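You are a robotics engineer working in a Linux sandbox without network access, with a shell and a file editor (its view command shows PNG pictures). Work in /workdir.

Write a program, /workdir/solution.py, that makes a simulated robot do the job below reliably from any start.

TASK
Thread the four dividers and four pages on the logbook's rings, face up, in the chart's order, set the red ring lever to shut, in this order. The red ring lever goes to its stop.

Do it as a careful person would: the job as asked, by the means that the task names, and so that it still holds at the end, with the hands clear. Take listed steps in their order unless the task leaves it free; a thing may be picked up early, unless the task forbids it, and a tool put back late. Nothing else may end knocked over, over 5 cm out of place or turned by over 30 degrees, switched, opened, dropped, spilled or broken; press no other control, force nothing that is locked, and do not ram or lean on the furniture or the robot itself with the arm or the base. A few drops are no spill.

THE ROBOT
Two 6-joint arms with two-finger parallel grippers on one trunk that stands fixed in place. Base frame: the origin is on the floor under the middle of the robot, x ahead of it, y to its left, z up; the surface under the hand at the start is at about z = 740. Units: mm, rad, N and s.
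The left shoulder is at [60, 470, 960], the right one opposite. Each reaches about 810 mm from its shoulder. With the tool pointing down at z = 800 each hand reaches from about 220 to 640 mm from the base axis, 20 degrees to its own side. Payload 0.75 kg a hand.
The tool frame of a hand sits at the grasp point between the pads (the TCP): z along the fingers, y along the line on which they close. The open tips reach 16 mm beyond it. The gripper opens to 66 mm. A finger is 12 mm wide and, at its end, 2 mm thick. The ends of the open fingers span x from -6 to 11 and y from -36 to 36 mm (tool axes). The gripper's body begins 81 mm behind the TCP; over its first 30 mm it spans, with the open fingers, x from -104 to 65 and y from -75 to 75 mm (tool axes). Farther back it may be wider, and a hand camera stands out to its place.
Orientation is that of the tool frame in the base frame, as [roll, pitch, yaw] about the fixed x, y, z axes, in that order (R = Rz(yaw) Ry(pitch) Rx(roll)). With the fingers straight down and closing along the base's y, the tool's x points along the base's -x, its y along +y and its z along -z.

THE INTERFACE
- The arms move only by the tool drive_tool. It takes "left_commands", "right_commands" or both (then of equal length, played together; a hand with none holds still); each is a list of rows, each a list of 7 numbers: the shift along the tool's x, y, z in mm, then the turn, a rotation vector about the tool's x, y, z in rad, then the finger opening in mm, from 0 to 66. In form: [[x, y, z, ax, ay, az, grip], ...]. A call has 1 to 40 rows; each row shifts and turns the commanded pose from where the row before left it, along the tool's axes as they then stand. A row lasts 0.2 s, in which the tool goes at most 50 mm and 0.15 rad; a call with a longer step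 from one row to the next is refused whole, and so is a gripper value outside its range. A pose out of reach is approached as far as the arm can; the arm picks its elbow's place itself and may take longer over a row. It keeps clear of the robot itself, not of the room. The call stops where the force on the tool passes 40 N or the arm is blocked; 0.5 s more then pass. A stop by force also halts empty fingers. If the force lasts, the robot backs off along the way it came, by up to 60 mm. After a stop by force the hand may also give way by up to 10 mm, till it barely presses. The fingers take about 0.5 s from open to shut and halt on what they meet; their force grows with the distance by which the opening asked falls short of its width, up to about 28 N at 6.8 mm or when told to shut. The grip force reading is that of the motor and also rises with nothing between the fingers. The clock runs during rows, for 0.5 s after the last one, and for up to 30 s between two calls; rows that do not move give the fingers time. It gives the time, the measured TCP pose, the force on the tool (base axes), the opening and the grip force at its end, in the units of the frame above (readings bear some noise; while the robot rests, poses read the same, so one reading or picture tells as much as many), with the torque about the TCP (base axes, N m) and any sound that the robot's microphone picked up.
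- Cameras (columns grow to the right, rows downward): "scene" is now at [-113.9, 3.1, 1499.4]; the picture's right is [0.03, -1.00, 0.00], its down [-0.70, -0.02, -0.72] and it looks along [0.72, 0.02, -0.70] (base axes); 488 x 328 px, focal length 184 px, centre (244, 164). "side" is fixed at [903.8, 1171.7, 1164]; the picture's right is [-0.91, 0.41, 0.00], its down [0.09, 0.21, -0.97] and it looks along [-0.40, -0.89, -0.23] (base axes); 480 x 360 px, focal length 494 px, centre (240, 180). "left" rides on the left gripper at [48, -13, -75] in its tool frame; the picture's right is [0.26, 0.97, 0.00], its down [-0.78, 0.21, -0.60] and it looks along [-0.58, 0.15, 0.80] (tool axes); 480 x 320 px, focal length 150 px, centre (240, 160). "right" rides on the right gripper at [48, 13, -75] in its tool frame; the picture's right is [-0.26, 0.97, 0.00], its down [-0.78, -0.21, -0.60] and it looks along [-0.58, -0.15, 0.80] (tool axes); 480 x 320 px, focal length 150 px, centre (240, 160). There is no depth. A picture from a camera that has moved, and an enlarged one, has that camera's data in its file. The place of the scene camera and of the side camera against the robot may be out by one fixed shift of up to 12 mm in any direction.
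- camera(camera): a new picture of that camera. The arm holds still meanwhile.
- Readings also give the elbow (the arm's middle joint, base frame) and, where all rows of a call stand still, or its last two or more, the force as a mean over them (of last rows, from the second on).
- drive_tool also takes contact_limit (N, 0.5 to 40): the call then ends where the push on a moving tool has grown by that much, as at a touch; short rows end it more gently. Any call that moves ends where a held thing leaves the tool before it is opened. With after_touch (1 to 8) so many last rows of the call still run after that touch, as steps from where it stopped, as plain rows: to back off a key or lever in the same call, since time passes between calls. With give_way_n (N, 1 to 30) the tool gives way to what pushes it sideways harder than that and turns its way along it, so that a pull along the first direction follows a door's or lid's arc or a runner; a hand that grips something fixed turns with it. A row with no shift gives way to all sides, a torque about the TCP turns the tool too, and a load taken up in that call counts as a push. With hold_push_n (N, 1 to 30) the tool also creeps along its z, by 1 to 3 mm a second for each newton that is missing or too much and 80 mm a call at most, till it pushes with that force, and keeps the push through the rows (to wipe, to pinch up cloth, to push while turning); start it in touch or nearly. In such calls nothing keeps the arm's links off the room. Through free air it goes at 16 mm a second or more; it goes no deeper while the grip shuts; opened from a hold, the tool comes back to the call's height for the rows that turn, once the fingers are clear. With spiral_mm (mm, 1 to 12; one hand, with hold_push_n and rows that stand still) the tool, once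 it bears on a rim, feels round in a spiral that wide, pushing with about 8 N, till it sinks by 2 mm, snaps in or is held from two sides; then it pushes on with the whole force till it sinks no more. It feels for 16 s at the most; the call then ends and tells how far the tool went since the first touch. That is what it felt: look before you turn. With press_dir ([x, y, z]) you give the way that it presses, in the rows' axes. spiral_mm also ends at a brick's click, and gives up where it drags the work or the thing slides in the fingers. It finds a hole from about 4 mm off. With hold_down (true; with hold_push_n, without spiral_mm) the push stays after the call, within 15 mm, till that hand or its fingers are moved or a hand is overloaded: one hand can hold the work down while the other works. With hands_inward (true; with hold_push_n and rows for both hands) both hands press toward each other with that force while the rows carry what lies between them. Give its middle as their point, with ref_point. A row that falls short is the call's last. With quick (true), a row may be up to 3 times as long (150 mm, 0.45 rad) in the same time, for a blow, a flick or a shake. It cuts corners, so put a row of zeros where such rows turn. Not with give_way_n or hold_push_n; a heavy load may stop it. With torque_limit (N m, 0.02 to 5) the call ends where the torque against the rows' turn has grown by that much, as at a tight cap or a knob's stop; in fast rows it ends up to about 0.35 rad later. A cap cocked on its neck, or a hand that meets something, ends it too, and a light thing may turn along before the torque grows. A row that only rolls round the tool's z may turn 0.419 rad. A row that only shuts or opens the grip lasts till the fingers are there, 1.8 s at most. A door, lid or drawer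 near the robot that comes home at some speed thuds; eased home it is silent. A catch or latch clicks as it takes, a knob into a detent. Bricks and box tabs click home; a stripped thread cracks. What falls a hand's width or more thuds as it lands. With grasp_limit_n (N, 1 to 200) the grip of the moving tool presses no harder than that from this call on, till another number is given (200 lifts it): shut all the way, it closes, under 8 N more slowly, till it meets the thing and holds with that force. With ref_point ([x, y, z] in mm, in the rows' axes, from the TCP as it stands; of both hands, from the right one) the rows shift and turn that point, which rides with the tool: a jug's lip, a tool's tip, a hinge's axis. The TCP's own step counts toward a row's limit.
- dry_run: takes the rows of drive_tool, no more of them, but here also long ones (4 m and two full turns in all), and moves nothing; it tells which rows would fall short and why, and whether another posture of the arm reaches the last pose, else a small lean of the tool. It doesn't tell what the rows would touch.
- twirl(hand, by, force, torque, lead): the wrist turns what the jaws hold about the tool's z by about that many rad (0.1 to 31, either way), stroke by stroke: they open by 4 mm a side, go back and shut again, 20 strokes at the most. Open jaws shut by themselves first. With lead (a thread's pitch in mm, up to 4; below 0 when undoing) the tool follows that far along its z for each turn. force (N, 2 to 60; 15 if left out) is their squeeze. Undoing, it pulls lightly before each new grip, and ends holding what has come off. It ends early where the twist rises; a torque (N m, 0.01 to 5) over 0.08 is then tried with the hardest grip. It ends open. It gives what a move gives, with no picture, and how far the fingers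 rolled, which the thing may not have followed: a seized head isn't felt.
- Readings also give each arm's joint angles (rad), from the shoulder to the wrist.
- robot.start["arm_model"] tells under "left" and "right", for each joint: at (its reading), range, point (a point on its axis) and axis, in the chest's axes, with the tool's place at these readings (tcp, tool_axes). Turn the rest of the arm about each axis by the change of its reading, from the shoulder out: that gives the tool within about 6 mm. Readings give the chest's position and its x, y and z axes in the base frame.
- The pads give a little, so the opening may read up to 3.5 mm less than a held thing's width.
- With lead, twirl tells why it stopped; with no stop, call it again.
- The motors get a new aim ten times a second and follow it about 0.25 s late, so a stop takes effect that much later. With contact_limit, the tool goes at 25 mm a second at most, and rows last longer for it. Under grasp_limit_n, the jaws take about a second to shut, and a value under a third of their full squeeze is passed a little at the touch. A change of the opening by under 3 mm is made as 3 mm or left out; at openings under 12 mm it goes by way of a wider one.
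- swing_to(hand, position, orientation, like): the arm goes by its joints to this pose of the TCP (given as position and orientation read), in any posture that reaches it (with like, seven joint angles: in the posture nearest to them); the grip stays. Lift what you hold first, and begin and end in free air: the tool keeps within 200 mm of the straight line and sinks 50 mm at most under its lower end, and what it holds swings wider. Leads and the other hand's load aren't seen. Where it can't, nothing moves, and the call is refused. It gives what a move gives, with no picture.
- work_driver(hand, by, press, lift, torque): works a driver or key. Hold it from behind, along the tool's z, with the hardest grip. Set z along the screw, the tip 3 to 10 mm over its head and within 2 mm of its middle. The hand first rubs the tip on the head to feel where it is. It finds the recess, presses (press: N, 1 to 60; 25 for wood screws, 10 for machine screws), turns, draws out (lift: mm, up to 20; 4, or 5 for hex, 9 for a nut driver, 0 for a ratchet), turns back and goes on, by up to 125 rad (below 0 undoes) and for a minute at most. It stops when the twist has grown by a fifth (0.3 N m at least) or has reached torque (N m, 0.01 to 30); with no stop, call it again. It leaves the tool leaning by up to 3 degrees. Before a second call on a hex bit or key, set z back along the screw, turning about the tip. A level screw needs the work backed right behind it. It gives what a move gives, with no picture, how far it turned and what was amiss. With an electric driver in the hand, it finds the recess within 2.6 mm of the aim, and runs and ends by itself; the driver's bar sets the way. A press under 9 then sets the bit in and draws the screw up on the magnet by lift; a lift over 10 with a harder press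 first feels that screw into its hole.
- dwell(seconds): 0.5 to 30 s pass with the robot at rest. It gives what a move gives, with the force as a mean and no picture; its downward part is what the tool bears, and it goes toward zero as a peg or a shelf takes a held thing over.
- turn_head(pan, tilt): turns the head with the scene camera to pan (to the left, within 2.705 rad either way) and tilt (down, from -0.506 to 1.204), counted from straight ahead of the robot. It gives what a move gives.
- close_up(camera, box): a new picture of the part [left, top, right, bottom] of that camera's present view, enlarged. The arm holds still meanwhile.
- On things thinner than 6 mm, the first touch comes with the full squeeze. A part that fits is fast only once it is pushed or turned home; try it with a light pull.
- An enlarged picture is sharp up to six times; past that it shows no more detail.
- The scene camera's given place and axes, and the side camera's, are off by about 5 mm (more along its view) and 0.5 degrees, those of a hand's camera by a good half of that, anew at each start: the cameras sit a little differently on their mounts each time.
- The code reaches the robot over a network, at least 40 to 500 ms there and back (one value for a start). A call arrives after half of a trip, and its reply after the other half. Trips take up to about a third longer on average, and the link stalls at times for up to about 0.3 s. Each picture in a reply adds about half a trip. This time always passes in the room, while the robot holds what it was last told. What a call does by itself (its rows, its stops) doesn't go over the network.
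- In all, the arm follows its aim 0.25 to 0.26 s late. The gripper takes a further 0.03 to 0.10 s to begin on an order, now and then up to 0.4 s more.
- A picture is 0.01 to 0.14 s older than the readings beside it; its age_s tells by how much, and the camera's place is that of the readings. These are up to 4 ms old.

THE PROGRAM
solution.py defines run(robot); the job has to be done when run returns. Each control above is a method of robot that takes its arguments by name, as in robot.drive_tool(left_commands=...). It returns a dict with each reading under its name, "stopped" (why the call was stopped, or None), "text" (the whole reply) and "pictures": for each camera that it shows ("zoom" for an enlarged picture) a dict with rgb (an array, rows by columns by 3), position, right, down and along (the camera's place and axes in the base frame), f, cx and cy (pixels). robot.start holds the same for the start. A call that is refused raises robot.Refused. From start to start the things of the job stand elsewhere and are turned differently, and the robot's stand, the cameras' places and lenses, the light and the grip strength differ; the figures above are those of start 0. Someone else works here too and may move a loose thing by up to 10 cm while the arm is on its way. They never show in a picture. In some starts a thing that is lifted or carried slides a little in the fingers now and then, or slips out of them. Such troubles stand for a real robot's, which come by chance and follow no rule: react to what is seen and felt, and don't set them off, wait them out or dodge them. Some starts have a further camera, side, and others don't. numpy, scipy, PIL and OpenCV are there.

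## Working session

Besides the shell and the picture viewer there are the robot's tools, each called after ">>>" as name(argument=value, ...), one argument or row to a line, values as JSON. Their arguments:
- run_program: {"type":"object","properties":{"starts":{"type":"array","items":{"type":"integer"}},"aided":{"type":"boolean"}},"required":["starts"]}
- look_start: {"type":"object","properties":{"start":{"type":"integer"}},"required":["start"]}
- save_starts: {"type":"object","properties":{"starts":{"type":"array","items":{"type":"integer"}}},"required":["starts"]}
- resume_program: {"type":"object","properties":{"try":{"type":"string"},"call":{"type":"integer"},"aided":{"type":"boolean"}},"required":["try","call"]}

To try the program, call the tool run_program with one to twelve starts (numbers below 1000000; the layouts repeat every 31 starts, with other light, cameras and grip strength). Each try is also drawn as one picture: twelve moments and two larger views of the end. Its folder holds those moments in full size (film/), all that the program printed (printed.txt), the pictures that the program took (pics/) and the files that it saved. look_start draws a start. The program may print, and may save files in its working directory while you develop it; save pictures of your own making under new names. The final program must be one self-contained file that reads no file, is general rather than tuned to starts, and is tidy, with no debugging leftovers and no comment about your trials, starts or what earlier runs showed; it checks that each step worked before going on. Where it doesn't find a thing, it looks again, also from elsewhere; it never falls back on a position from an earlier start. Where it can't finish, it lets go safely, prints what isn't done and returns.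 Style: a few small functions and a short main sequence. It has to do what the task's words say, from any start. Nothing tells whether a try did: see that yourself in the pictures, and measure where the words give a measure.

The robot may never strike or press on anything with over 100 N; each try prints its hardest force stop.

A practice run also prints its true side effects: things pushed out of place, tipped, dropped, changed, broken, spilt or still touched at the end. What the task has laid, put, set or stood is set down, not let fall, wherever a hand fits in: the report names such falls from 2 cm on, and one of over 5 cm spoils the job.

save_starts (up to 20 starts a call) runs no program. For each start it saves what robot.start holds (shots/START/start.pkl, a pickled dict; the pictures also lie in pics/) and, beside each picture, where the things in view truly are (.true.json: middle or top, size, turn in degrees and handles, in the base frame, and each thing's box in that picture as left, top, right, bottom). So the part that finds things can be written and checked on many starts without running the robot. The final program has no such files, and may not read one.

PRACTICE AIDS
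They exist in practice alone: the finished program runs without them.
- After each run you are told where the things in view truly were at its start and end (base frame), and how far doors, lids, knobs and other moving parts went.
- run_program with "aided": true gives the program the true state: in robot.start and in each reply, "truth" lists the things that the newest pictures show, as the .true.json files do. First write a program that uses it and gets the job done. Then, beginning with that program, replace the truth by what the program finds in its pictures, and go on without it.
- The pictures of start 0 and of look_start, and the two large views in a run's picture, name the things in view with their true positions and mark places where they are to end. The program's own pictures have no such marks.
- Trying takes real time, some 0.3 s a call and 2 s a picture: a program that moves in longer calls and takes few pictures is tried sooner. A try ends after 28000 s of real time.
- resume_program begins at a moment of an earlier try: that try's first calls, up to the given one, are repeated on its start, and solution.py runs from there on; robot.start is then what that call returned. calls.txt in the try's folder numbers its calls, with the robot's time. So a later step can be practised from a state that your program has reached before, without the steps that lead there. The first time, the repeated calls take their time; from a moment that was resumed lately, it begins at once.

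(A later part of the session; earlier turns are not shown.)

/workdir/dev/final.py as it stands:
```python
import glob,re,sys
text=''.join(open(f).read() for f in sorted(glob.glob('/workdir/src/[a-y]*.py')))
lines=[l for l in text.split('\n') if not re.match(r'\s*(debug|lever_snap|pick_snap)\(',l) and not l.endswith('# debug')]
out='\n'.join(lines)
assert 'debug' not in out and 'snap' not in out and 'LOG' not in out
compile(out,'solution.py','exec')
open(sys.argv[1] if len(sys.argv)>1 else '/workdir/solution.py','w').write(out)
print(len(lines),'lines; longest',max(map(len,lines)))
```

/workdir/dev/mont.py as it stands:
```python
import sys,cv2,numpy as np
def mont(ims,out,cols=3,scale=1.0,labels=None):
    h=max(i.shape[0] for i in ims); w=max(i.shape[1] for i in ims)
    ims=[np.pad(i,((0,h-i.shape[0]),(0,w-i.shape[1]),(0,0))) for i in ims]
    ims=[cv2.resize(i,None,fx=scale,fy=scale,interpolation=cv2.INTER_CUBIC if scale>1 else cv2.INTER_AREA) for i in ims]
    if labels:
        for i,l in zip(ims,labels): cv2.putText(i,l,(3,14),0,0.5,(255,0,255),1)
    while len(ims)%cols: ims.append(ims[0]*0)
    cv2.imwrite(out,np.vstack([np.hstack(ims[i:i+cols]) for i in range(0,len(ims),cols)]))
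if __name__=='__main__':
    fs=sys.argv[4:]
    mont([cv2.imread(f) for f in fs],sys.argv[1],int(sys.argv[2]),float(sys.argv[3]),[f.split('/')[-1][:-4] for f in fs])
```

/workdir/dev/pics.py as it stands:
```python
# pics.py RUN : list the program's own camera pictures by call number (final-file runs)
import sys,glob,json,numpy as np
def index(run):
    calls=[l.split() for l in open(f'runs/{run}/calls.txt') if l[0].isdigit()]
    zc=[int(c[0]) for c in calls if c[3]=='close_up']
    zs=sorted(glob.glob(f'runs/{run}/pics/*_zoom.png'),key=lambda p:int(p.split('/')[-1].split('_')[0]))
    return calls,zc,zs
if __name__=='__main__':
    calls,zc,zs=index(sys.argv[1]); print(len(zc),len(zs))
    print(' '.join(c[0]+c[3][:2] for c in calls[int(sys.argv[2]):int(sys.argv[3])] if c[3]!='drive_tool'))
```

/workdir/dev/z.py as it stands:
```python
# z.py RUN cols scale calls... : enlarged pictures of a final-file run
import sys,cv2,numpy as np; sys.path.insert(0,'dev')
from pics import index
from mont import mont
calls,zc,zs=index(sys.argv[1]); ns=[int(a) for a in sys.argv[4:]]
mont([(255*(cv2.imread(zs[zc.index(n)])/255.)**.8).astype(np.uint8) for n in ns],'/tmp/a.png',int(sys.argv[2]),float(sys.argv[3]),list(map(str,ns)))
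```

```bash
cd /workdir && python3 dev/final.py && cp solution.py old/final_b.py && diff old/final_a.py solution.py; python3 - <<'EOF'
import random,glob
used={int(d.split('start')[-1]) for d in glob.glob('/workdir/runs/*')}
random.seed(47)
lay=list(range(31)); random.shuffle(lay); lay.remove(16); lay.insert(0,16)
n=[l+31*random.randrange(100,32000) for l in lay]
assert not used&set(n)
print(n[:12],lay[:12]); print(n[12:24],lay[12:24]); print(n[24:],lay[24:])
EOF
df -h /workdir | tail -1
```

```text
1128 lines; longest 115
412c412
<     def settle(self, goal, within, tries=3):
---
>     def settle(self, goal, within, tries=3, pace=10):
415c415
<                 self.glide(goal, pace=10)
---
>                 self.glide(goal, pace=pace)
1016c1016
<         """An arm that can turn the lever up about its pivot, and its poses on the way.
---
>         """An arm that can turn the lever up about its pivot, its way there and its poses in the turn.
1019c1019
<             grip = frame(-PIVOT) @ tool_at((-93.5, 32, 7), 0, pitch, -90)
---
>             grip = frame(-PIVOT) @ tool_at((-94.5, 32, 7.5), 0, pitch, -90)
1022,1023c1022,1024
<             if arm.reaches(raised(arc[0], 70), arc[0], raised(arc[-1], -10), backed(arc[-1], 25)):
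<                 return arm, arc
---
>             way = [frame(binder[:3, :3] @ (-gap, 0, .6 * gap)) @ arc[0] for gap in (32, 18, 8, 0)]
>             if arm.reaches(raised(arc[0], 70), way[0], arc[0], raised(arc[-1], -10), backed(arc[-1], 25)):
>                 return arm, way, arc
1029c1030
<         arm, arc = self.lever_arc(binder)
---
>         arm, way, arc = self.lever_arc(binder)
1033c1034
<         arm.go(backed(raised(arc[0], 8), 22))
---
>         arm.go(way[0])
1037c1038,1039
<         arm.settle(arc[0], 1.2)
---
>         for pose in way[1:]:  # creep up on it, because the sheets' corners lie just beyond
>             arm.settle(pose, 1.5, pace=2)
[36875, 572926, 383169, 731159, 701590, 362138, 613582, 350418, 569693, 587269, 777041, 202174] [16, 15, 9, 24, 29, 27, 30, 25, 6, 5, 26, 23]
[245496, 804191, 856999, 743774, 932514, 953405, 38964, 130573, 342321, 102600, 371671, 590589] [7, 20, 4, 22, 3, 0, 28, 1, 19, 21, 12, 8]
[392749, 519454, 551752, 828926, 259917, 101713, 662171] [10, 18, 14, 17, 13, 2, 11]
/dev/vda        252G   15G   67G  18% /
```

>>> run_program(
  starts=[36875,572926,383169,731159,701590,362138,613582,350418,569693,587269,777041,202174],
)

```text
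start 36875: the program ran to its end; ended at 898 s after 574 calls; force stops 0; side effects: none; picture: runs/047_start36875/film.png
truly, at the start (base frame, mm): blue divider middle [553.0, 269.0, 786.0], turned -97.0 degrees; shut down page middle [380.0, -254.0, 762.0], its own corners [[294.0, -204.0, 761.0], [294.0, -312.0, 762.0], [465.0, -312.0, 762.0], [465.0, -204.0, 762.0]], 100% lying open; green divider middle [547.0, -413.0, 786.0], turned -90.0 degrees; cameras page middle [380.0, 436.0, 762.0], its own corners [[295.0, 486.0, 761.0], [295.0, 378.0, 761.0], [466.0, 378.0, 762.0], [466.0, 486.0, 762.0]], 100% lying open; yellow divider middle [545.0, 444.0, 786.0], turned -85.0 degrees; batteries page middle [380.0, -388.0, 762.0], its own corners [[294.0, -338.0, 761.0], [294.0, -446.0, 761.0], [465.0, -446.0, 762.0], [465.0, -338.0, 762.0]], 100% lying open; red divider middle [568.0, -250.0, 786.0], turned -90.0 degrees; start up page middle [380.0, 302.0, 762.0], its own corners [[295.0, 352.0, 761.0], [295.0, 244.0, 761.0], [466.0, 244.0, 762.0], [466.0, 352.0, 762.0]], 100% lying open; logbook binder middle [516.0, -63.0, 756.0], turned -89.0 degrees; red ring lever middle [429.0, 0.0, 751.0], turned to 45.0 degrees (shut 0.0, open 45.0); logbook front cover middle [514.0, 142.0, 741.0], turned to -0.0 degrees (shut 90.0, open 0.0); logbook ring bow middle [515.0, 14.0, 774.0], turned to 45.0 degrees (shut 0.0, open 45.0); logbook spine middle [515.0, 40.0, 741.0], turned to -0.0 degrees (shut 90.0, open 0.0)
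truly, at the end (base frame, mm): blue divider middle [515.0, -70.0, 744.0], turned -91.0 degrees; shut down page middle [515.0, -66.0, 745.0], its own corners [[430.0, -14.0, 745.0], [428.0, -122.0, 745.0], [599.0, -126.0, 745.0], [601.0, -18.0, 745.0]], 100% lying open; green divider middle [518.0, -72.0, 746.0], turned -89.0 degrees; cameras page middle [515.0, -67.0, 747.0], its own corners [[430.0, -15.0, 747.0], [428.0, -123.0, 747.0], [599.0, -126.0, 747.0], [601.0, -18.0, 747.0]], 100% lying open; yellow divider middle [515.0, -70.0, 748.0], turned -90.0 degrees; batteries page middle [514.0, -66.0, 749.0], its own corners [[429.0, -16.0, 749.0], [429.0, -124.0, 749.0], [600.0, -124.0, 749.0], [600.0, -16.0, 749.0]], 100% lying open; red divider middle [517.0, -71.0, 750.0], turned -90.0 degrees; start up page middle [517.0, -65.0, 751.0], its own corners [[430.0, -18.0, 751.0], [434.0, -126.0, 751.0], [605.0, -120.0, 751.0], [601.0, -12.0, 750.0]], 100% lying open; logbook binder middle [517.0, -58.0, 756.0], turned -89.0 degrees; red ring lever middle [437.0, 5.0, 761.0], turned to -0.0 degrees (shut 0.0, open 45.0)
truly, parts that move: red ring lever turns from 0 (shut) to 45 (open) degrees: 45 at the start, -0 to 45 on the way, -0 at the end; logbook front cover turns from 90 (shut) to 0 (open) degrees: -0 at the start, -0 to 0.2 on the way, -0 at the end; logbook ring bow turns from 0 (shut) to 45 (open) degrees: 45 at the start, -0 to 45 on the way, -0 at the end; logbook spine turns from 90 (shut) to 0 (open) degrees: -0 at the start, -0.3 to -0 on the way, -0 at the end; hole punch lever turns from 0 (shut) to 16 (open) degrees: -0 at the start, -0 to -0 on the way, -0 at the end
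All eight sheets are on the rings, and the rings are shut.

start 572926: the program ran to its end; ended at 1023 s after 573 calls; force stops 0; side effects: none; picture: runs/047_start572926/film.png
truly, at the start (base frame, mm): blue divider middle [506.0, 236.0, 786.0], turned -88.0 degrees; shut down page middle [330.0, -304.0, 762.0], its own corners [[245.0, -254.0, 761.0], [244.0, -362.0, 762.0], [415.0, -362.0, 762.0], [415.0, -254.0, 762.0]], 100% lying open; green divider middle [519.0, -444.0, 786.0], turned -89.0 degrees; cameras page middle [330.0, 386.0, 762.0], its own corners [[245.0, 436.0, 761.0], [245.0, 328.0, 761.0], [415.0, 328.0, 762.0], [415.0, 436.0, 762.0]], 100% lying open; yellow divider middle [491.0, 409.0, 786.0], turned -81.0 degrees; batteries page middle [330.0, -438.0, 762.0], its own corners [[245.0, -388.0, 761.0], [245.0, -496.0, 761.0], [415.0, -496.0, 762.0], [415.0, -388.0, 762.0]], 100% lying open; red divider middle [518.0, -300.0, 786.0], turned -90.0 degrees; start up page middle [330.0, 252.0, 762.0], its own corners [[245.0, 302.0, 761.0], [245.0, 194.0, 761.0], [415.0, 194.0, 762.0], [415.0, 302.0, 762.0]], 100% lying open; logbook binder middle [455.0, -124.0, 756.0], turned -93.0 degrees; red ring lever middle [371.0, -56.0, 751.0], turned to 45.0 degrees (shut 0.0, open 45.0); logbook front cover middle [464.0, 81.0, 741.0], turned to -0.0 degrees (shut 90.0, open 0.0); logbook ring bow middle [458.0, -47.0, 774.0], turned to 45.0 degrees (shut 0.0, open 45.0); logbook spine middle [459.0, -21.0, 741.0], turned to -0.0 degrees (shut 90.0, open 0.0); box file middle [755.0, -550.0, 920.0], turned -90.0 degrees; filing chart middle [737.0, -11.0, 873.0], turned -90.0 degrees
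truly, at the end (base frame, mm): blue divider middle [457.0, -134.0, 744.0], turned -92.0 degrees; shut down page middle [454.0, -131.0, 745.0], its own corners [[372.0, -75.0, 745.0], [365.0, -183.0, 745.0], [536.0, -195.0, 745.0], [543.0, -87.0, 745.0]], 100% lying open; green divider middle [457.0, -135.0, 746.0], turned -92.0 degrees; cameras page middle [454.0, -131.0, 747.0], its own corners [[371.0, -77.0, 747.0], [365.0, -185.0, 747.0], [536.0, -193.0, 747.0], [541.0, -85.0, 747.0]], 100% lying open; yellow divider middle [455.0, -135.0, 748.0], turned -93.0 degrees; batteries page middle [454.0, -131.0, 749.0], its own corners [[371.0, -77.0, 749.0], [366.0, -185.0, 749.0], [537.0, -193.0, 749.0], [542.0, -85.0, 750.0]], 100% lying open; red divider middle [454.0, -135.0, 750.0], turned -92.0 degrees; start up page middle [454.0, -131.0, 751.0], its own corners [[371.0, -77.0, 752.0], [366.0, -185.0, 750.0], [537.0, -193.0, 750.0], [542.0, -85.0, 751.0]], 100% lying open; logbook binder middle [456.0, -122.0, 756.0], turned -92.0 degrees; red ring lever middle [380.0, -55.0, 761.0], turned to -0.0 degrees (shut 0.0, open 45.0); box file middle [755.0, -550.0, 920.0], turned -90.0 degrees
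truly, parts that move: red ring lever turns from 0 (shut) to 45 (open) degrees: 45 at the start, -0 to 45 on the way, -0 at the end; logbook front cover turns from 90 (shut) to 0 (open) degrees: -0 at the start, -0 to 0.7 on the way, -0 at the end; logbook ring bow turns from 0 (shut) to 45 (open) degrees: 45 at the start, -0 to 45 on the way, -0 at the end; logbook spine turns from 90 (shut) to 0 (open) degrees: -0 at the start, -1 to -0 on the way, -0 at the end; hole punch lever turns from 0 (shut) to 16 (open) degrees: -0 at the start, -0 to -0 on the way, -0 at the end
All eight sheets are on the rings, and the rings are shut.

start 383169: the program ran to its end; ended at 905 s after 587 calls; force stops 0; side effects: none; picture: runs/047_start383169/film.png
truly, at the start (base frame, mm): blue divider middle [553.0, 284.0, 786.0], turned -83.0 degrees; shut down page middle [380.0, -254.0, 762.0], its own corners [[294.0, -204.0, 761.0], [294.0, -312.0, 762.0], [465.0, -312.0, 762.0], [465.0, -204.0, 762.0]], 100% lying open; green divider middle [551.0, -410.0, 786.0], turned -96.0 degrees; cameras page middle [380.0, 436.0, 762.0], its own corners [[295.0, 486.0, 761.0], [295.0, 378.0, 761.0], [466.0, 378.0, 762.0], [466.0, 486.0, 762.0]], 100% lying open; yellow divider middle [565.0, 453.0, 786.0], turned -94.0 degrees; batteries page middle [380.0, -388.0, 762.0], its own corners [[294.0, -338.0, 761.0], [294.0, -446.0, 761.0], [465.0, -446.0, 762.0], [465.0, -338.0, 762.0]], 100% lying open; red divider middle [554.0, -253.0, 786.0], turned -90.0 degrees; start up page middle [380.0, 302.0, 762.0], its own corners [[295.0, 352.0, 761.0], [295.0, 244.0, 761.0], [466.0, 244.0, 762.0], [466.0, 352.0, 762.0]], 100% lying open; logbook binder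 middle [446.0, -87.0, 756.0], turned -93.0 degrees; red ring lever middle [363.0, -18.0, 751.0], turned to 45.0 degrees (shut 0.0, open 45.0); logbook ring bow middle [450.0, -10.0, 774.0], turned to 45.0 degrees (shut 0.0, open 45.0); logbook spine middle [452.0, 16.0, 741.0], turned to -0.0 degrees (shut 90.0, open 0.0); logbook front cover middle [457.0, 118.0, 741.0], turned to -0.0 degrees (shut 90.0, open 0.0)
truly, at the end (base frame, mm): blue divider middle [448.0, -95.0, 744.0], turned -94.0 degrees; shut down page middle [445.0, -92.0, 745.0], its own corners [[366.0, -33.0, 745.0], [353.0, -140.0, 745.0], [523.0, -160.0, 745.0], [535.0, -52.0, 745.0]], 100% lying open; green divider middle [448.0, -97.0, 746.0], turned -94.0 degrees; cameras page middle [449.0, -92.0, 747.0], its own corners [[365.0, -39.0, 747.0], [361.0, -147.0, 747.0], [532.0, -153.0, 747.0], [536.0, -45.0, 747.0]], 100% lying open; yellow divider middle [448.0, -96.0, 748.0], turned -95.0 degrees; batteries page middle [447.0, -91.0, 749.0], its own corners [[365.0, -35.0, 749.0], [358.0, -143.0, 749.0], [529.0, -154.0, 749.0], [536.0, -46.0, 749.0]], 100% lying open; red divider middle [447.0, -98.0, 750.0], turned -94.0 degrees; start up page middle [447.0, -93.0, 751.0], its own corners [[364.0, -38.0, 750.0], [358.0, -145.0, 750.0], [528.0, -156.0, 750.0], [535.0, -48.0, 751.0]], 100% lying open; logbook binder middle [448.0, -84.0, 756.0], turned -94.0 degrees; red ring lever middle [373.0, -15.0, 761.0], turned to -0.0 degrees (shut 0.0, open 45.0)
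truly, parts that move: red ring lever turns from 0 (shut) to 45 (open) degrees: 45 at the start, -0 to 45 on the way, -0 at the end; logbook ring bow turns from 0 (shut) to 45 (open) degrees: 45 at the start, -0 to 45 on the way, -0 at the end; logbook spine turns from 90 (shut) to 0 (open) degrees: -0 at the start, -1.4 to 0.2 on the way, -0 at the end; logbook front cover turns from 90 (shut) to 0 (open) degrees: -0 at the start, -0 to 1 on the way, -0 at the end; hole punch lever turns from 0 (shut) to 16 (open) degrees: -0 at the start, -0 to -0 on the way, -0 at the end
All eight sheets are on the rings, and the rings are shut.

start 731159: the program ran to its end; ended at 119 s after 117 calls; force stops 0; side effects: none; picture: runs/047_start731159/film.png
truly, at the start (base frame, mm): blue divider middle [554.0, 281.0, 786.0], turned -97.0 degrees; shut down page middle [380.0, -254.0, 762.0], its own corners [[294.0, -204.0, 761.0], [294.0, -312.0, 762.0], [465.0, -312.0, 762.0], [465.0, -204.0, 762.0]], 100% lying open; green divider middle [542.0, -413.0, 786.0], turned -95.0 degrees; cameras page middle [380.0, 436.0, 762.0], its own corners [[295.0, 486.0, 761.0], [295.0, 378.0, 761.0], [466.0, 378.0, 762.0], [466.0, 486.0, 762.0]], 100% lying open; yellow divider middle [560.0, 462.0, 786.0], turned -91.0 degrees; batteries page middle [380.0, -388.0, 762.0], its own corners [[294.0, -338.0, 761.0], [294.0, -446.0, 761.0], [465.0, -446.0, 762.0], [465.0, -338.0, 762.0]], 100% lying open; red divider middle [568.0, -250.0, 786.0], turned -90.0 degrees; start up page middle [380.0, 302.0, 762.0], its own corners [[295.0, 352.0, 761.0], [295.0, 244.0, 761.0], [466.0, 244.0, 762.0], [466.0, 352.0, 762.0]], 100% lying open; logbook binder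 middle [450.0, -68.0, 756.0], turned -75.0 degrees; red ring lever middle [349.0, -28.0, 751.0], turned to 45.0 degrees (shut 0.0, open 45.0); logbook front cover middle [398.0, 131.0, 741.0], turned to -0.0 degrees (shut 90.0, open 0.0); logbook ring bow middle [430.0, 7.0, 774.0], turned to 45.0 degrees (shut 0.0, open 45.0); logbook spine middle [424.0, 32.0, 741.0], turned to -0.0 degrees (shut 90.0, open 0.0)
truly, at the end (base frame, mm): blue divider middle [554.0, 281.0, 786.0], turned -97.0 degrees; shut down page middle [380.0, -254.0, 762.0], its own corners [[294.0, -204.0, 761.0], [294.0, -312.0, 762.0], [465.0, -312.0, 762.0], [465.0, -204.0, 762.0]], 100% lying open; green divider middle [542.0, -413.0, 786.0], turned -95.0 degrees; cameras page middle [380.0, 436.0, 762.0], its own corners [[295.0, 486.0, 761.0], [295.0, 378.0, 761.0], [466.0, 378.0, 762.0], [466.0, 486.0, 762.0]], 100% lying open; yellow divider middle [560.0, 462.0, 786.0], turned -91.0 degrees; batteries page middle [380.0, -388.0, 762.0], its own corners [[294.0, -338.0, 761.0], [294.0, -446.0, 761.0], [465.0, -446.0, 762.0], [465.0, -338.0, 762.0]], 100% lying open; red divider middle [568.0, -250.0, 786.0], turned -90.0 degrees; start up page middle [380.0, 302.0, 762.0], its own corners [[295.0, 352.0, 761.0], [295.0, 244.0, 761.0], [466.0, 244.0, 762.0], [466.0, 352.0, 762.0]], 100% lying open; logbook binder middle [450.0, -68.0, 756.0], turned -75.0 degrees; red ring lever middle [349.0, -28.0, 751.0], turned to 45.0 degrees (shut 0.0, open 45.0)
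truly, parts that move: red ring lever turns from 0 (shut) to 45 (open) degrees: 45 at the start, 45 to 45 on the way, 45 at the end; logbook front cover turns from 90 (shut) to 0 (open) degrees: -0 at the start, -0 to -0 on the way, -0 at the end; logbook ring bow turns from 0 (shut) to 45 (open) degrees: 45 at the start, 45 to 45 on the way, 45 at the end; logbook spine turns from 90 (shut) to 0 (open) degrees: -0 at the start, -0 to -0 on the way, -0 at the end
A step was broken off, because the chart cannot be read
A step was broken off, because the chart cannot be read
A step was broken off, because the chart cannot be read
A step was broken off, because the chart cannot be read
A step was broken off, because the chart cannot be read
Stopped, because a step failed again and again. Not done: the red divider, the yellow divider, the green divider, the blue divider, the red page, the yellow page, the green page, the blue page, the ring lever.

start 701590: the program ran to its end; ended at 1041 s after 576 calls; force stops 0; side effects: none; picture: runs/047_start701590/film.png
truly, at the start (base frame, mm): blue divider middle [546.0, 164.0, 786.0], turned -91.0 degrees; shut down page middle [380.0, -354.0, 762.0], its own corners [[294.0, -304.0, 761.0], [294.0, -412.0, 762.0], [465.0, -412.0, 762.0], [465.0, -304.0, 762.0]], 100% lying open; green divider middle [562.0, -509.0, 786.0], turned -85.0 degrees; cameras page middle [380.0, 336.0, 762.0], its own corners [[295.0, 386.0, 761.0], [295.0, 278.0, 761.0], [466.0, 278.0, 762.0], [466.0, 386.0, 762.0]], 100% lying open; yellow divider middle [566.0, 341.0, 786.0], turned -93.0 degrees; batteries page middle [380.0, -488.0, 762.0], its own corners [[294.0, -438.0, 761.0], [294.0, -546.0, 761.0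], [465.0, -546.0, 762.0], [465.0, -438.0, 762.0]], 100% lying open; red divider middle [568.0, -350.0, 786.0], turned -90.0 degrees; start up page middle [380.0, 202.0, 762.0], its own corners [[295.0, 252.0, 761.0], [295.0, 144.0, 761.0], [466.0, 144.0, 762.0], [466.0, 252.0, 762.0]], 100% lying open; logbook binder middle [426.0, -180.0, 756.0], turned -93.0 degrees; red ring lever middle [342.0, -111.0, 751.0], turned to 45.0 degrees (shut 0.0, open 45.0); logbook front cover middle [436.0, 25.0, 741.0], turned to -0.0 degrees (shut 90.0, open 0.0); logbook ring bow middle [430.0, -103.0, 774.0], turned to 45.0 degrees (shut 0.0, open 45.0); logbook spine middle [431.0, -77.0, 741.0], turned to -0.0 degrees (shut 90.0, open 0.0)
truly, at the end (base frame, mm): blue divider middle [426.0, -190.0, 744.0], turned -94.0 degrees; shut down page middle [426.0, -186.0, 745.0], its own corners [[343.0, -133.0, 745.0], [338.0, -241.0, 745.0], [509.0, -247.0, 745.0], [513.0, -139.0, 745.0]], 100% lying open; green divider middle [426.0, -193.0, 746.0], turned -93.0 degrees; cameras page middle [425.0, -186.0, 747.0], its own corners [[342.0, -131.0, 747.0], [336.0, -239.0, 747.0], [507.0, -248.0, 747.0], [513.0, -140.0, 747.0]], 100% lying open; yellow divider middle [424.0, -191.0, 748.0], turned -93.0 degrees; batteries page middle [424.0, -186.0, 749.0], its own corners [[342.0, -132.0, 749.0], [336.0, -239.0, 749.0], [507.0, -248.0, 749.0], [512.0, -140.0, 749.0]], 100% lying open; red divider middle [423.0, -192.0, 750.0], turned -94.0 degrees; start up page middle [423.0, -187.0, 751.0], its own corners [[342.0, -131.0, 751.0], [334.0, -238.0, 750.0], [504.0, -251.0, 750.0], [512.0, -143.0, 751.0]], 100% lying open; logbook binder middle [426.0, -179.0, 756.0], turned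 -93.0 degrees; red ring lever middle [351.0, -111.0, 761.0], turned to -0.0 degrees (shut 0.0, open 45.0); logbook ring bow middle [429.0, -126.0, 775.0], turned to -0.0 degrees (shut 0.0, open 45.0)
truly, parts that move: red ring lever turns from 0 (shut) to 45 (open) degrees: 45 at the start, -0 to 45 on the way, -0 at the end; logbook front cover turns from 90 (shut) to 0 (open) degrees: -0 at the start, -0 to 1.3 on the way, -0 at the end; logbook ring bow turns from 0 (shut) to 45 (open) degrees: 45 at the start, -0 to 45 on the way, -0 at the end; logbook spine turns from 90 (shut) to 0 (open) degrees: -0 at the start, -1.8 to 0.1 on the way, -0 at the end; hole punch lever turns from 0 (shut) to 16 (open) degrees: -0 at the start, -0 to -0 on the way, -0 at the end
All eight sheets are on the rings, and the rings are shut.

start 362138: the program ran to its end; ended at 936 s after 648 calls; force stops 0; side effects: none; picture: runs/047_start362138/film.png
truly, at the start (base frame, mm): blue divider middle [499.0, 244.0, 786.0], turned -91.0 degrees; shut down page middle [330.0, -304.0, 762.0], its own corners [[244.0, -254.0, 761.0], [244.0, -362.0, 762.0], [415.0, -362.0, 762.0], [415.0, -254.0, 762.0]], 100% lying open; green divider middle [511.0, -465.0, 786.0], turned -95.0 degrees; cameras page middle [330.0, 386.0, 762.0], its own corners [[245.0, 436.0, 761.0], [245.0, 328.0, 761.0], [416.0, 328.0, 762.0], [416.0, 436.0, 762.0]], 100% lying open; yellow divider middle [493.0, 402.0, 786.0], turned -93.0 degrees; batteries page middle [330.0, -438.0, 762.0], its own corners [[244.0, -388.0, 761.0], [244.0, -496.0, 761.0], [415.0, -496.0, 762.0], [415.0, -388.0, 762.0]], 100% lying open; red divider middle [505.0, -303.0, 786.0], turned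 -88.0 degrees; start up page middle [330.0, 252.0, 762.0], its own corners [[245.0, 302.0, 761.0], [245.0, 194.0, 761.0], [416.0, 194.0, 762.0], [416.0, 302.0, 762.0]], 100% lying open; logbook binder middle [436.0, -127.0, 756.0], turned -95.0 degrees; red ring lever middle [356.0, -55.0, 751.0], turned to 45.0 degrees (shut 0.0, open 45.0); logbook ring bow middle [444.0, -50.0, 774.0], turned to 45.0 degrees (shut 0.0, open 45.0); logbook spine middle [446.0, -25.0, 741.0], turned to -0.0 degrees (shut 90.0, open 0.0); logbook front cover middle [456.0, 77.0, 741.0], turned to -0.0 degrees (shut 90.0, open 0.0); filing chart middle [749.0, -47.0, 873.0], turned -90.0 degrees
truly, at the end (base frame, mm): blue divider middle [439.0, -137.0, 744.0], turned -96.0 degrees; shut down page middle [435.0, -134.0, 745.0], its own corners [[359.0, -71.0, 745.0], [342.0, -177.0, 745.0], [511.0, -204.0, 745.0], [528.0, -98.0, 745.0]], 100% lying open; green divider middle [435.0, -137.0, 746.0], turned -98.0 degrees; cameras page middle [436.0, -134.0, 747.0], its own corners [[359.0, -71.0, 747.0], [342.0, -178.0, 747.0], [511.0, -204.0, 747.0], [528.0, -97.0, 747.0]], 100% lying open; yellow divider middle [437.0, -137.0, 748.0], turned -98.0 degrees; batteries page middle [436.0, -134.0, 749.0], its own corners [[359.0, -72.0, 749.0], [343.0, -179.0, 749.0], [512.0, -204.0, 749.0], [528.0, -97.0, 749.0]], 100% lying open; red divider middle [435.0, -138.0, 750.0], turned -98.0 degrees; start up page middle [437.0, -135.0, 751.0], its own corners [[359.0, -74.0, 751.0], [345.0, -181.0, 750.0], [514.0, -203.0, 750.0], [528.0, -96.0, 751.0]], 100% lying open; logbook binder middle [438.0, -126.0, 756.0], turned -96.0 degrees; red ring lever middle [367.0, -54.0, 761.0], turned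 to -0.0 degrees (shut 0.0, open 45.0); box file middle [755.0, -550.0, 920.0], turned -90.0 degrees
truly, parts that move: red ring lever turns from 0 (shut) to 45 (open) degrees: 45 at the start, -0 to 45 on the way, -0 at the end; logbook ring bow turns from 0 (shut) to 45 (open) degrees: 45 at the start, -0 to 45 on the way, -0 at the end; logbook spine turns from 90 (shut) to 0 (open) degrees: -0 at the start, -1.5 to -0 on the way, -0 at the end; logbook front cover turns from 90 (shut) to 0 (open) degrees: -0 at the start, -0 to 1.1 on the way, -0 at the end; hole punch lever turns from 0 (shut) to 16 (open) degrees: -0 at the start, -0 to -0 on the way, -0 at the end
A step was broken off, because the binder is not where it was seen
All eight sheets are on the rings, and the rings are shut.

start 613582: the program ran to its end; ended at 849 s after 577 calls; force stops 0; side effects: none; picture: runs/047_start613582/film.png
truly, at the start (base frame, mm): blue divider middle [558.0, 276.0, 786.0], turned -90.0 degrees; shut down page middle [380.0, -254.0, 762.0], its own corners [[295.0, -204.0, 761.0], [294.0, -312.0, 762.0], [465.0, -312.0, 762.0], [465.0, -204.0, 762.0]], 100% lying open; green divider middle [570.0, -404.0, 786.0], turned -88.0 degrees; cameras page middle [380.0, 436.0, 762.0], its own corners [[295.0, 486.0, 761.0], [295.0, 378.0, 761.0], [465.0, 378.0, 762.0], [465.0, 486.0, 762.0]], 100% lying open; yellow divider middle [551.0, 456.0, 786.0], turned -91.0 degrees; batteries page middle [380.0, -388.0, 762.0], its own corners [[295.0, -338.0, 761.0], [295.0, -446.0, 761.0], [465.0, -446.0, 762.0], [465.0, -338.0, 762.0]], 100% lying open; red divider middle [554.0, -247.0, 786.0], turned -86.0 degrees; start up page middle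 [380.0, 302.0, 762.0], its own corners [[295.0, 352.0, 761.0], [295.0, 244.0, 761.0], [465.0, 244.0, 762.0], [465.0, 352.0, 762.0]], 100% lying open; logbook binder middle [441.0, -75.0, 756.0], turned -93.0 degrees; red ring lever middle [358.0, -7.0, 751.0], turned to 45.0 degrees (shut 0.0, open 45.0); logbook ring bow middle [445.0, 2.0, 774.0], turned to 45.0 degrees (shut 0.0, open 45.0); logbook spine middle [446.0, 28.0, 741.0], turned to -0.0 degrees (shut 90.0, open 0.0); logbook front cover middle [451.0, 130.0, 741.0], turned to -0.0 degrees (shut 90.0, open 0.0); filing chart middle [799.0, -82.0, 873.0], turned -92.0 degrees; box file middle [805.0, -500.0, 920.0], turned -90.0 degrees
truly, at the end (base frame, mm): blue divider middle [440.0, -82.0, 744.0], turned -94.0 degrees; shut down page middle [439.0, -77.0, 745.0], its own corners [[357.0, -21.0, 745.0], [350.0, -129.0, 745.0], [520.0, -141.0, 745.0], [527.0, -33.0, 745.0]], 100% lying open; green divider middle [440.0, -84.0, 746.0], turned -94.0 degrees; cameras page middle [437.0, -78.0, 747.0], its own corners [[357.0, -20.0, 747.0], [346.0, -127.0, 747.0], [516.0, -145.0, 747.0], [527.0, -38.0, 747.0]], 100% lying open; yellow divider middle [438.0, -83.0, 748.0], turned -94.0 degrees; batteries page middle [440.0, -77.0, 749.0], its own corners [[358.0, -22.0, 749.0], [351.0, -130.0, 749.0], [522.0, -140.0, 749.0], [528.0, -33.0, 749.0]], 100% lying open; red divider middle [440.0, -83.0, 750.0], turned -94.0 degrees; start up page middle [438.0, -80.0, 751.0], its own corners [[356.0, -24.0, 751.0], [349.0, -132.0, 750.0], [519.0, -143.0, 750.0], [526.0, -36.0, 751.0]], 100% lying open; logbook binder middle [440.0, -71.0, 756.0], turned -94.0 degrees; red ring lever middle [365.0, -2.0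, 761.0], turned to -0.0 degrees (shut 0.0, open 45.0)
truly, parts that move: red ring lever turns from 0 (shut) to 45 (open) degrees: 45 at the start, -0 to 45 on the way, -0 at the end; logbook ring bow turns from 0 (shut) to 45 (open) degrees: 45 at the start, -0 to 45 on the way, -0 at the end; logbook spine turns from 90 (shut) to 0 (open) degrees: -0 at the start, -3 to -0 on the way, -0 at the end; logbook front cover turns from 90 (shut) to 0 (open) degrees: -0 at the start, -0 to 2.2 on the way, -0 at the end; hole punch lever turns from 0 (shut) to 16 (open) degrees: -0 at the start, -0 to -0 on the way, -0 at the end
All eight sheets are on the rings, and the rings are shut.

start 350418: the program ran to its end; ended at 1035 s after 755 calls; force stops 0; side effects: none; picture: runs/047_start350418/film.png
truly, at the start (base frame, mm): blue divider middle [549.0, 284.0, 786.0], turned -97.0 degrees; shut down page middle [380.0, -254.0, 762.0], its own corners [[295.0, -204.0, 761.0], [294.0, -312.0, 762.0], [465.0, -312.0, 762.0], [465.0, -204.0, 762.0]], 100% lying open; green divider middle [551.0, -417.0, 786.0], turned -97.0 degrees; cameras page middle [380.0, 436.0, 762.0], its own corners [[295.0, 486.0, 761.0], [295.0, 378.0, 761.0], [465.0, 378.0, 762.0], [465.0, 486.0, 762.0]], 100% lying open; yellow divider middle [550.0, 457.0, 786.0], turned -77.0 degrees; batteries page middle [380.0, -388.0, 762.0], its own corners [[295.0, -338.0, 761.0], [295.0, -446.0, 761.0], [465.0, -446.0, 762.0], [465.0, -338.0, 762.0]], 100% lying open; red divider middle [561.0, -248.0, 786.0], turned -86.0 degrees; start up page middle [380.0, 302.0, 762.0], its own corners [[295.0, 352.0, 761.0], [295.0, 244.0, 761.0], [465.0, 244.0, 762.0],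 [465.0, 352.0, 762.0]], 100% lying open; logbook binder middle [451.0, -72.0, 756.0], turned -85.0 degrees; red ring lever middle [359.0, -16.0, 751.0], turned to 45.0 degrees (shut 0.0, open 45.0); logbook ring bow middle [444.0, 4.0, 774.0], turned to 45.0 degrees (shut 0.0, open 45.0); logbook spine middle [442.0, 30.0, 741.0], turned to -0.0 degrees (shut 90.0, open 0.0); logbook front cover middle [433.0, 132.0, 741.0], turned to -0.0 degrees (shut 90.0, open 0.0)
truly, at the end (base frame, mm): blue divider middle [452.0, -85.0, 744.0], turned -85.0 degrees; shut down page middle [452.0, -80.0, 745.0], its own corners [[361.0, -39.0, 745.0], [373.0, -146.0, 745.0], [543.0, -128.0, 745.0], [531.0, -21.0, 745.0]], 100% lying open; green divider middle [453.0, -86.0, 746.0], turned -85.0 degrees; cameras page middle [450.0, -81.0, 747.0], its own corners [[361.0, -39.0, 747.0], [371.0, -146.0, 747.0], [541.0, -130.0, 747.0], [531.0, -23.0, 747.0]], 100% lying open; yellow divider middle [453.0, -86.0, 748.0], turned -84.0 degrees; batteries page middle [450.0, -81.0, 749.0], its own corners [[361.0, -38.0, 749.0], [370.0, -146.0, 749.0], [540.0, -132.0, 749.0], [531.0, -24.0, 749.0]], 100% lying open; red divider middle [450.0, -86.0, 750.0], turned -84.0 degrees; start up page middle [450.0, -81.0, 751.0], its own corners [[361.0, -37.0, 751.0], [369.0, -145.0, 750.0], [539.0, -132.0, 750.0], [532.0, -25.0, 751.0]], 100% lying open; logbook binder middle [451.0, -72.0, 756.0], turned -85.0 degrees; red ring lever middle [367.0, -16.0, 761.0], turned to -0.0 degrees (shut 0.0, open 45.0)
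truly, parts that move: red ring lever turns from 0 (shut) to 45 (open) degrees: 45 at the start, -0 to 45 on the way, -0 at the end; logbook ring bow turns from 0 (shut) to 45 (open) degrees: 45 at the start, -0 to 45 on the way, -0 at the end; logbook spine turns from 90 (shut) to 0 (open) degrees: -0 at the start, -0.7 to -0 on the way, -0 at the end; logbook front cover turns from 90 (shut) to 0 (open) degrees: -0 at the start, -0 to 0.5 on the way, -0 at the end; hole punch lever turns from 0 (shut) to 16 (open) degrees: -0 at the start, -0 to -0 on the way, -0 at the end
A step was broken off, because the fingers do not get round its corner
A step was broken off, because the binder is not where it was seen
A step was broken off, because the binder is not where it was seen
A step was broken off, because the binder is not where it was seen
All eight sheets are on the rings, and the rings are shut.

start 569693: the program ran to its end; ended at 814 s after 559 calls; force stops 0; side effects: none; picture: runs/047_start569693/film.png
truly, at the start (base frame, mm): blue divider middle [552.0, 281.0, 786.0], turned -85.0 degrees; shut down page middle [380.0, -254.0, 762.0], its own corners [[294.0, -204.0, 761.0], [294.0, -312.0, 762.0], [465.0, -312.0, 762.0], [465.0, -204.0, 762.0]], 100% lying open; green divider middle [561.0, -409.0, 786.0], turned -83.0 degrees; cameras page middle [380.0, 436.0, 762.0], its own corners [[295.0, 486.0, 761.0], [295.0, 378.0, 761.0], [466.0, 378.0, 762.0], [466.0, 486.0, 762.0]], 100% lying open; yellow divider middle [547.0, 449.0, 786.0], turned -81.0 degrees; batteries page middle [380.0, -388.0, 762.0], its own corners [[294.0, -338.0, 761.0], [294.0, -446.0, 761.0], [465.0, -446.0, 762.0], [465.0, -338.0, 762.0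]], 100% lying open; red divider middle [568.0, -250.0, 786.0], turned -90.0 degrees; start up page middle [380.0, 302.0, 762.0], its own corners [[295.0, 352.0, 761.0], [295.0, 244.0, 761.0], [466.0, 244.0, 762.0], [466.0, 352.0, 762.0]], 100% lying open; logbook binder middle [437.0, -65.0, 756.0], turned -101.0 degrees; red ring lever middle [363.0, 14.0, 751.0], turned to 45.0 degrees (shut 0.0, open 45.0); logbook front cover middle [475.0, 137.0, 741.0], turned to -0.0 degrees (shut 90.0, open 0.0); logbook ring bow middle [451.0, 11.0, 774.0], turned to 45.0 degrees (shut 0.0, open 45.0); logbook spine middle [456.0, 36.0, 741.0], turned to -0.0 degrees (shut 90.0, open 0.0)
truly, at the end (base frame, mm): blue divider middle [435.0, -78.0, 744.0], turned -101.0 degrees; shut down page middle [438.0, -72.0, 745.0], its own corners [[363.0, -8.0, 745.0], [344.0, -115.0, 745.0], [512.0, -144.0, 745.0], [531.0, -38.0, 745.0]], 100% lying open; green divider middle [435.0, -78.0, 746.0], turned -101.0 degrees; cameras page middle [435.0, -73.0, 747.0], its own corners [[360.0, -9.0, 747.0], [341.0, -115.0, 747.0], [509.0, -146.0, 747.0], [529.0, -40.0, 747.0]], 100% lying open; yellow divider middle [435.0, -75.0, 748.0], turned -101.0 degrees; batteries page middle [437.0, -73.0, 749.0], its own corners [[361.0, -10.0, 749.0], [344.0, -117.0, 749.0], [513.0, -143.0, 749.0], [530.0, -37.0, 749.0]], 100% lying open; red divider middle [436.0, -77.0, 749.0], turned -101.0 degrees; start up page middle [437.0, -73.0, 751.0], its own corners [[362.0, -8.0, 751.0], [342.0, -114.0, 751.0], [510.0, -145.0, 750.0], [530.0, -39.0, 750.0]], 100% lying open; logbook binder middle [438.0, -65.0, 756.0], turned -101.0 degrees; red ring lever middle [373.0, 13.0, 761.0], turned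 to -0.0 degrees (shut 0.0, open 45.0)
truly, parts that move: red ring lever turns from 0 (shut) to 45 (open) degrees: 45 at the start, -0 to 45 on the way, -0 at the end; logbook front cover turns from 90 (shut) to 0 (open) degrees: -0 at the start, -0 to 1.3 on the way, -0 at the end; logbook ring bow turns from 0 (shut) to 45 (open) degrees: 45 at the start, -0 to 45 on the way, -0 at the end; logbook spine turns from 90 (shut) to 0 (open) degrees: -0 at the start, -1.8 to -0 on the way, -0 at the end; hole punch lever turns from 0 (shut) to 16 (open) degrees: -0 at the start, -0 to -0 on the way, -0 at the end
All eight sheets are on the rings, and the rings are shut.

start 587269: the program ran to its end; ended at 676 s after 526 calls; force stops 0; side effects: none; picture: runs/047_start587269/film.png
truly, at the start (base frame, mm): blue divider middle [561.0, 287.0, 786.0], turned -87.0 degrees; shut down page middle [380.0, -254.0, 762.0], its own corners [[294.0, -204.0, 761.0], [294.0, -312.0, 762.0], [465.0, -312.0, 762.0], [465.0, -204.0, 762.0]], 100% lying open; green divider middle [549.0, -389.0, 786.0], turned -91.0 degrees; cameras page middle [380.0, 436.0, 762.0], its own corners [[295.0, 486.0, 761.0], [295.0, 378.0, 761.0], [466.0, 378.0, 762.0], [466.0, 486.0, 762.0]], 100% lying open; yellow divider middle [558.0, 451.0, 786.0], turned -82.0 degrees; batteries page middle [380.0, -388.0, 762.0], its own corners [[294.0, -338.0, 761.0], [294.0, -446.0, 761.0], [465.0, -446.0, 762.0], [465.0, -338.0, 762.0]], 100% lying open; red divider middle [558.0, -235.0, 786.0], turned -88.0 degrees; start up page middle [380.0, 302.0, 762.0], its own corners [[295.0, 352.0, 761.0], [295.0, 244.0, 761.0], [466.0, 244.0, 762.0], [466.0, 352.0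, 762.0]], 100% lying open; logbook binder middle [450.0, -63.0, 756.0], turned -97.0 degrees; red ring lever middle [371.0, 11.0, 751.0], turned to 45.0 degrees (shut 0.0, open 45.0); logbook ring bow middle [459.0, 14.0, 774.0], turned to 45.0 degrees (shut 0.0, open 45.0); logbook front cover middle [475.0, 141.0, 741.0], turned to -0.0 degrees (shut 90.0, open 0.0); logbook spine middle [462.0, 40.0, 741.0], turned to -0.0 degrees (shut 90.0, open 0.0)
truly, at the end (base frame, mm): blue divider middle [450.0, -75.0, 744.0], turned -96.0 degrees; shut down page middle [447.0, -70.0, 745.0], its own corners [[370.0, -8.0, 745.0], [354.0, -114.0, 745.0], [523.0, -140.0, 745.0], [539.0, -33.0, 745.0]], 100% lying open; green divider middle [451.0, -74.0, 746.0], turned -96.0 degrees; cameras page middle [447.0, -69.0, 747.0], its own corners [[370.0, -6.0, 747.0], [354.0, -113.0, 747.0], [523.0, -140.0, 747.0], [539.0, -33.0, 747.0]], 100% lying open; yellow divider middle [449.0, -74.0, 748.0], turned -96.0 degrees; batteries page middle [447.0, -69.0, 751.0], its own corners [[372.0, -6.0, 749.0], [353.0, -112.0, 749.0], [522.0, -141.0, 750.0], [539.0, -36.0, 747.0]], 100% lying open; red divider middle [558.0, -235.0, 786.0], turned -88.0 degrees; start up page middle [380.0, 302.0, 762.0], its own corners [[295.0, 352.0, 761.0], [295.0, 244.0, 761.0], [466.0, 244.0, 762.0], [466.0, 352.0, 762.0]], 100% lying open; logbook binder middle [450.0, -62.0, 756.0], turned -97.0 degrees; red ring lever middle [372.0, 12.0, 751.0], turned to 45.0 degrees (shut 0.0, open 45.0)
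truly, parts that move: red ring lever turns from 0 (shut) to 45 (open) degrees: 45 at the start, 45 to 45 on the way, 45 at the end; logbook ring bow turns from 0 (shut) to 45 (open) degrees: 45 at the start, 45 to 45 on the way, 45 at the end; logbook front cover turns from 90 (shut) to 0 (open) degrees: -0 at the start, -0 to -0 on the way, -0 at the end; logbook spine turns from 90 (shut) to 0 (open) degrees: -0 at the start, -0 to -0 on the way, -0 at the end; hole punch lever turns from 0 (shut) to 16 (open) degrees: -0 at the start, -0 to -0 on the way, -0 at the end
A step was broken off, because the yellow page is not to be seen
A step was broken off, because the yellow page is not to be seen
A step was broken off, because the yellow page is not to be seen
A step was broken off, because the yellow page is not to be seen
Stopped, because a step failed again and again. Not done: the yellow page, the red divider, the red page, the ring lever.

start 777041: the program ran to its end; ended at 1093 s after 697 calls; force stops 0; side effects: none; picture: runs/047_start777041/film.png
truly, at the start (base frame, mm): blue divider middle [554.0, 263.0, 786.0], turned -91.0 degrees; shut down page middle [380.0, -254.0, 762.0], its own corners [[294.0, -204.0, 761.0], [294.0, -312.0, 762.0], [465.0, -312.0, 762.0], [465.0, -204.0, 762.0]], 100% lying open; green divider middle [555.0, -408.0, 786.0], turned -85.0 degrees; cameras page middle [380.0, 436.0, 762.0], its own corners [[295.0, 486.0, 761.0], [295.0, 378.0, 761.0], [466.0, 378.0, 762.0], [466.0, 486.0, 762.0]], 100% lying open; yellow divider middle [541.0, 449.0, 786.0], turned -86.0 degrees; batteries page middle [380.0, -388.0, 762.0], its own corners [[294.0, -338.0, 761.0], [294.0, -446.0, 761.0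], [465.0, -446.0, 762.0], [465.0, -338.0, 762.0]], 100% lying open; red divider middle [568.0, -250.0, 786.0], turned -90.0 degrees; start up page middle [380.0, 302.0, 762.0], its own corners [[295.0, 352.0, 761.0], [295.0, 244.0, 761.0], [466.0, 244.0, 762.0], [466.0, 352.0, 762.0]], 100% lying open; logbook binder middle [510.0, -69.0, 756.0], turned -107.0 degrees; red ring lever middle [445.0, 18.0, 751.0], turned to 45.0 degrees (shut 0.0, open 45.0); logbook ring bow middle [532.0, 5.0, 774.0], turned to 45.0 degrees (shut 0.0, open 45.0); logbook spine middle [540.0, 30.0, 741.0], turned to -0.0 degrees (shut 90.0, open 0.0); logbook front cover middle [570.0, 128.0, 741.0], turned to -0.0 degrees (shut 90.0, open 0.0); filing chart middle [786.0, 89.0, 873.0], turned -87.0 degrees
truly, at the end (base frame, mm): blue divider middle [504.0, -80.0, 744.0], turned -108.0 degrees; shut down page middle [509.0, -73.0, 745.0], its own corners [[442.0, 0.0, 745.0], [410.0, -103.0, 745.0], [572.0, -155.0, 745.0], [605.0, -52.0, 745.0]], 100% lying open; green divider middle [509.0, -80.0, 746.0], turned -106.0 degrees; cameras page middle [510.0, -76.0, 747.0], its own corners [[444.0, -2.0, 747.0], [411.0, -105.0, 747.0], [574.0, -157.0, 747.0], [606.0, -54.0, 747.0]], 100% lying open; yellow divider middle [507.0, -78.0, 748.0], turned -109.0 degrees; batteries page middle [507.0, -75.0, 749.0], its own corners [[442.0, 0.0, 749.0], [408.0, -102.0, 749.0], [569.0, -157.0, 749.0], [604.0, -55.0, 749.0]], 100% lying open; red divider middle [505.0, -77.0, 750.0], turned -109.0 degrees; start up page middle [509.0, -75.0, 752.0], its own corners [[442.0, -2.0, 751.0], [410.0, -106.0, 750.0], [572.0, -156.0, 750.0], [605.0, -53.0, 751.0]], 100% lying open; logbook binder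 middle [510.0, -68.0, 756.0], turned -108.0 degrees; red ring lever middle [455.0, 17.0, 761.0], turned to -0.0 degrees (shut 0.0, open 45.0)
truly, parts that move: red ring lever turns from 0 (shut) to 45 (open) degrees: 45 at the start, -0 to 45 on the way, -0 at the end; logbook ring bow turns from 0 (shut) to 45 (open) degrees: 45 at the start, -0 to 45 on the way, -0 at the end; logbook spine turns from 90 (shut) to 0 (open) degrees: -0 at the start, -1.1 to 0.1 on the way, -0 at the end; logbook front cover turns from 90 (shut) to 0 (open) degrees: -0 at the start, -0.1 to 0.8 on the way, -0 at the end; hole punch lever turns from 0 (shut) to 16 (open) degrees: -0 at the start, -0 to -0 on the way, -0 at the end
A step was broken off, because a way is out of the right arm's reach
All eight sheets are on the rings, and the rings are shut.

start 202174: the program ran to its end; ended at 1047 s after 665 calls; force stops 0; side effects: none; picture: runs/047_start202174/film.png
truly, at the start (base frame, mm): blue divider middle [545.0, 281.0, 786.0], turned -93.0 degrees; shut down page middle [380.0, -254.0, 762.0], its own corners [[294.0, -204.0, 761.0], [294.0, -312.0, 762.0], [465.0, -312.0, 762.0], [465.0, -204.0, 762.0]], 100% lying open; green divider middle [570.0, -426.0, 786.0], turned -88.0 degrees; cameras page middle [380.0, 436.0, 762.0], its own corners [[295.0, 486.0, 761.0], [295.0, 378.0, 761.0], [466.0, 378.0, 762.0], [466.0, 486.0, 762.0]], 100% lying open; yellow divider middle [564.0, 452.0, 786.0], turned -96.0 degrees; batteries page middle [380.0, -388.0, 762.0], its own corners [[294.0, -338.0, 761.0], [294.0, -446.0, 761.0], [465.0, -446.0, 762.0], [465.0, -338.0, 762.0]], 100% lying open; red divider middle [568.0, -250.0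, 786.0], turned -90.0 degrees; start up page middle [380.0, 302.0, 762.0], its own corners [[295.0, 352.0, 761.0], [295.0, 244.0, 761.0], [466.0, 244.0, 762.0], [466.0, 352.0, 762.0]], 100% lying open; logbook binder middle [489.0, -88.0, 756.0], turned -92.0 degrees; red ring lever middle [405.0, -21.0, 751.0], turned to 45.0 degrees (shut 0.0, open 45.0); logbook ring bow middle [492.0, -11.0, 774.0], turned to 45.0 degrees (shut 0.0, open 45.0); logbook spine middle [493.0, 14.0, 741.0], turned to -0.0 degrees (shut 90.0, open 0.0); logbook front cover middle [497.0, 117.0, 741.0], turned to -0.0 degrees (shut 90.0, open 0.0)
truly, at the end (base frame, mm): blue divider middle [489.0, -97.0, 744.0], turned -92.0 degrees; shut down page middle [488.0, -93.0, 745.0], its own corners [[406.0, -37.0, 745.0], [399.0, -145.0, 745.0], [569.0, -156.0, 745.0], [577.0, -49.0, 745.0]], 100% lying open; green divider middle [491.0, -96.0, 746.0], turned -92.0 degrees; cameras page middle [487.0, -93.0, 747.0], its own corners [[405.0, -37.0, 747.0], [398.0, -145.0, 747.0], [569.0, -156.0, 747.0], [576.0, -48.0, 747.0]], 100% lying open; yellow divider middle [491.0, -96.0, 748.0], turned -92.0 degrees; batteries page middle [489.0, -93.0, 749.0], its own corners [[406.0, -38.0, 749.0], [400.0, -146.0, 749.0], [571.0, -156.0, 749.0], [577.0, -48.0, 749.0]], 100% lying open; red divider middle [489.0, -97.0, 750.0], turned -93.0 degrees; start up page middle [489.0, -92.0, 751.0], its own corners [[405.0, -39.0, 751.0], [401.0, -147.0, 750.0], [572.0, -154.0, 750.0], [576.0, -46.0, 751.0]], 100% lying open; logbook binder middle [490.0, -84.0, 756.0], turned -93.0 degrees; red ring lever middle [415.0, -17.0, 761.0], turned to -0.0 degrees (shut 0.0, open 45.0)
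truly, parts that move: red ring lever turns from 0 (shut) to 45 (open) degrees: 45 at the start, -0 to 45 on the way, -0 at the end; logbook ring bow turns from 0 (shut) to 45 (open) degrees: 45 at the start, -0 to 45 on the way, -0 at the end; logbook spine turns from 90 (shut) to 0 (open) degrees: -0 at the start, -3 to -0 on the way, -0 at the end; logbook front cover turns from 90 (shut) to 0 (open) degrees: -0 at the start, -0 to 2 on the way, -0 at the end; hole punch lever turns from 0 (shut) to 16 (open) degrees: -0 at the start, -0 to -0 on the way, -0 at the end
All eight sheets are on the rings, and the rings are shut.
```

```bash
cd /workdir && python3 dev/pics.py 047_start731159 0 45; python3 dev/pics.py 047_start587269 415 470
```

```text
55 55
1tu 2ca 7tu 8cl 9tu 10cl 11cl 12cl 13cl 14cl 15cl 16cl 17cl 18cl 19cl 22sw 25sw 30tu 31cl 32tu 33cl 34cl 35cl 36cl 37cl 38cl 39cl 40cl 41cl 42cl 45sw
166 166
417cl 418cl 420cl 421cl 423cl 424cl 426cl 427cl 433cl 434cl 435tu 436cl 437tu 438cl 439cl 440tu 441cl 442tu 443cl 444cl 445tu 446cl 447tu 448cl 449cl 452sw 455sw 456cl 457cl 458tu 459cl 460tu 461cl 462cl 463tu 464cl 465tu 466cl 467cl 468tu 469cl 470tu
```

```bash
cd /workdir && python3 dev/z.py 047_start731159 1 2 19; cp /tmp/a.png /tmp/b.png; python3 dev/z.py 047_start587269 3 1.2 420 421 423 426 427 434
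```

```text
(no output)
```

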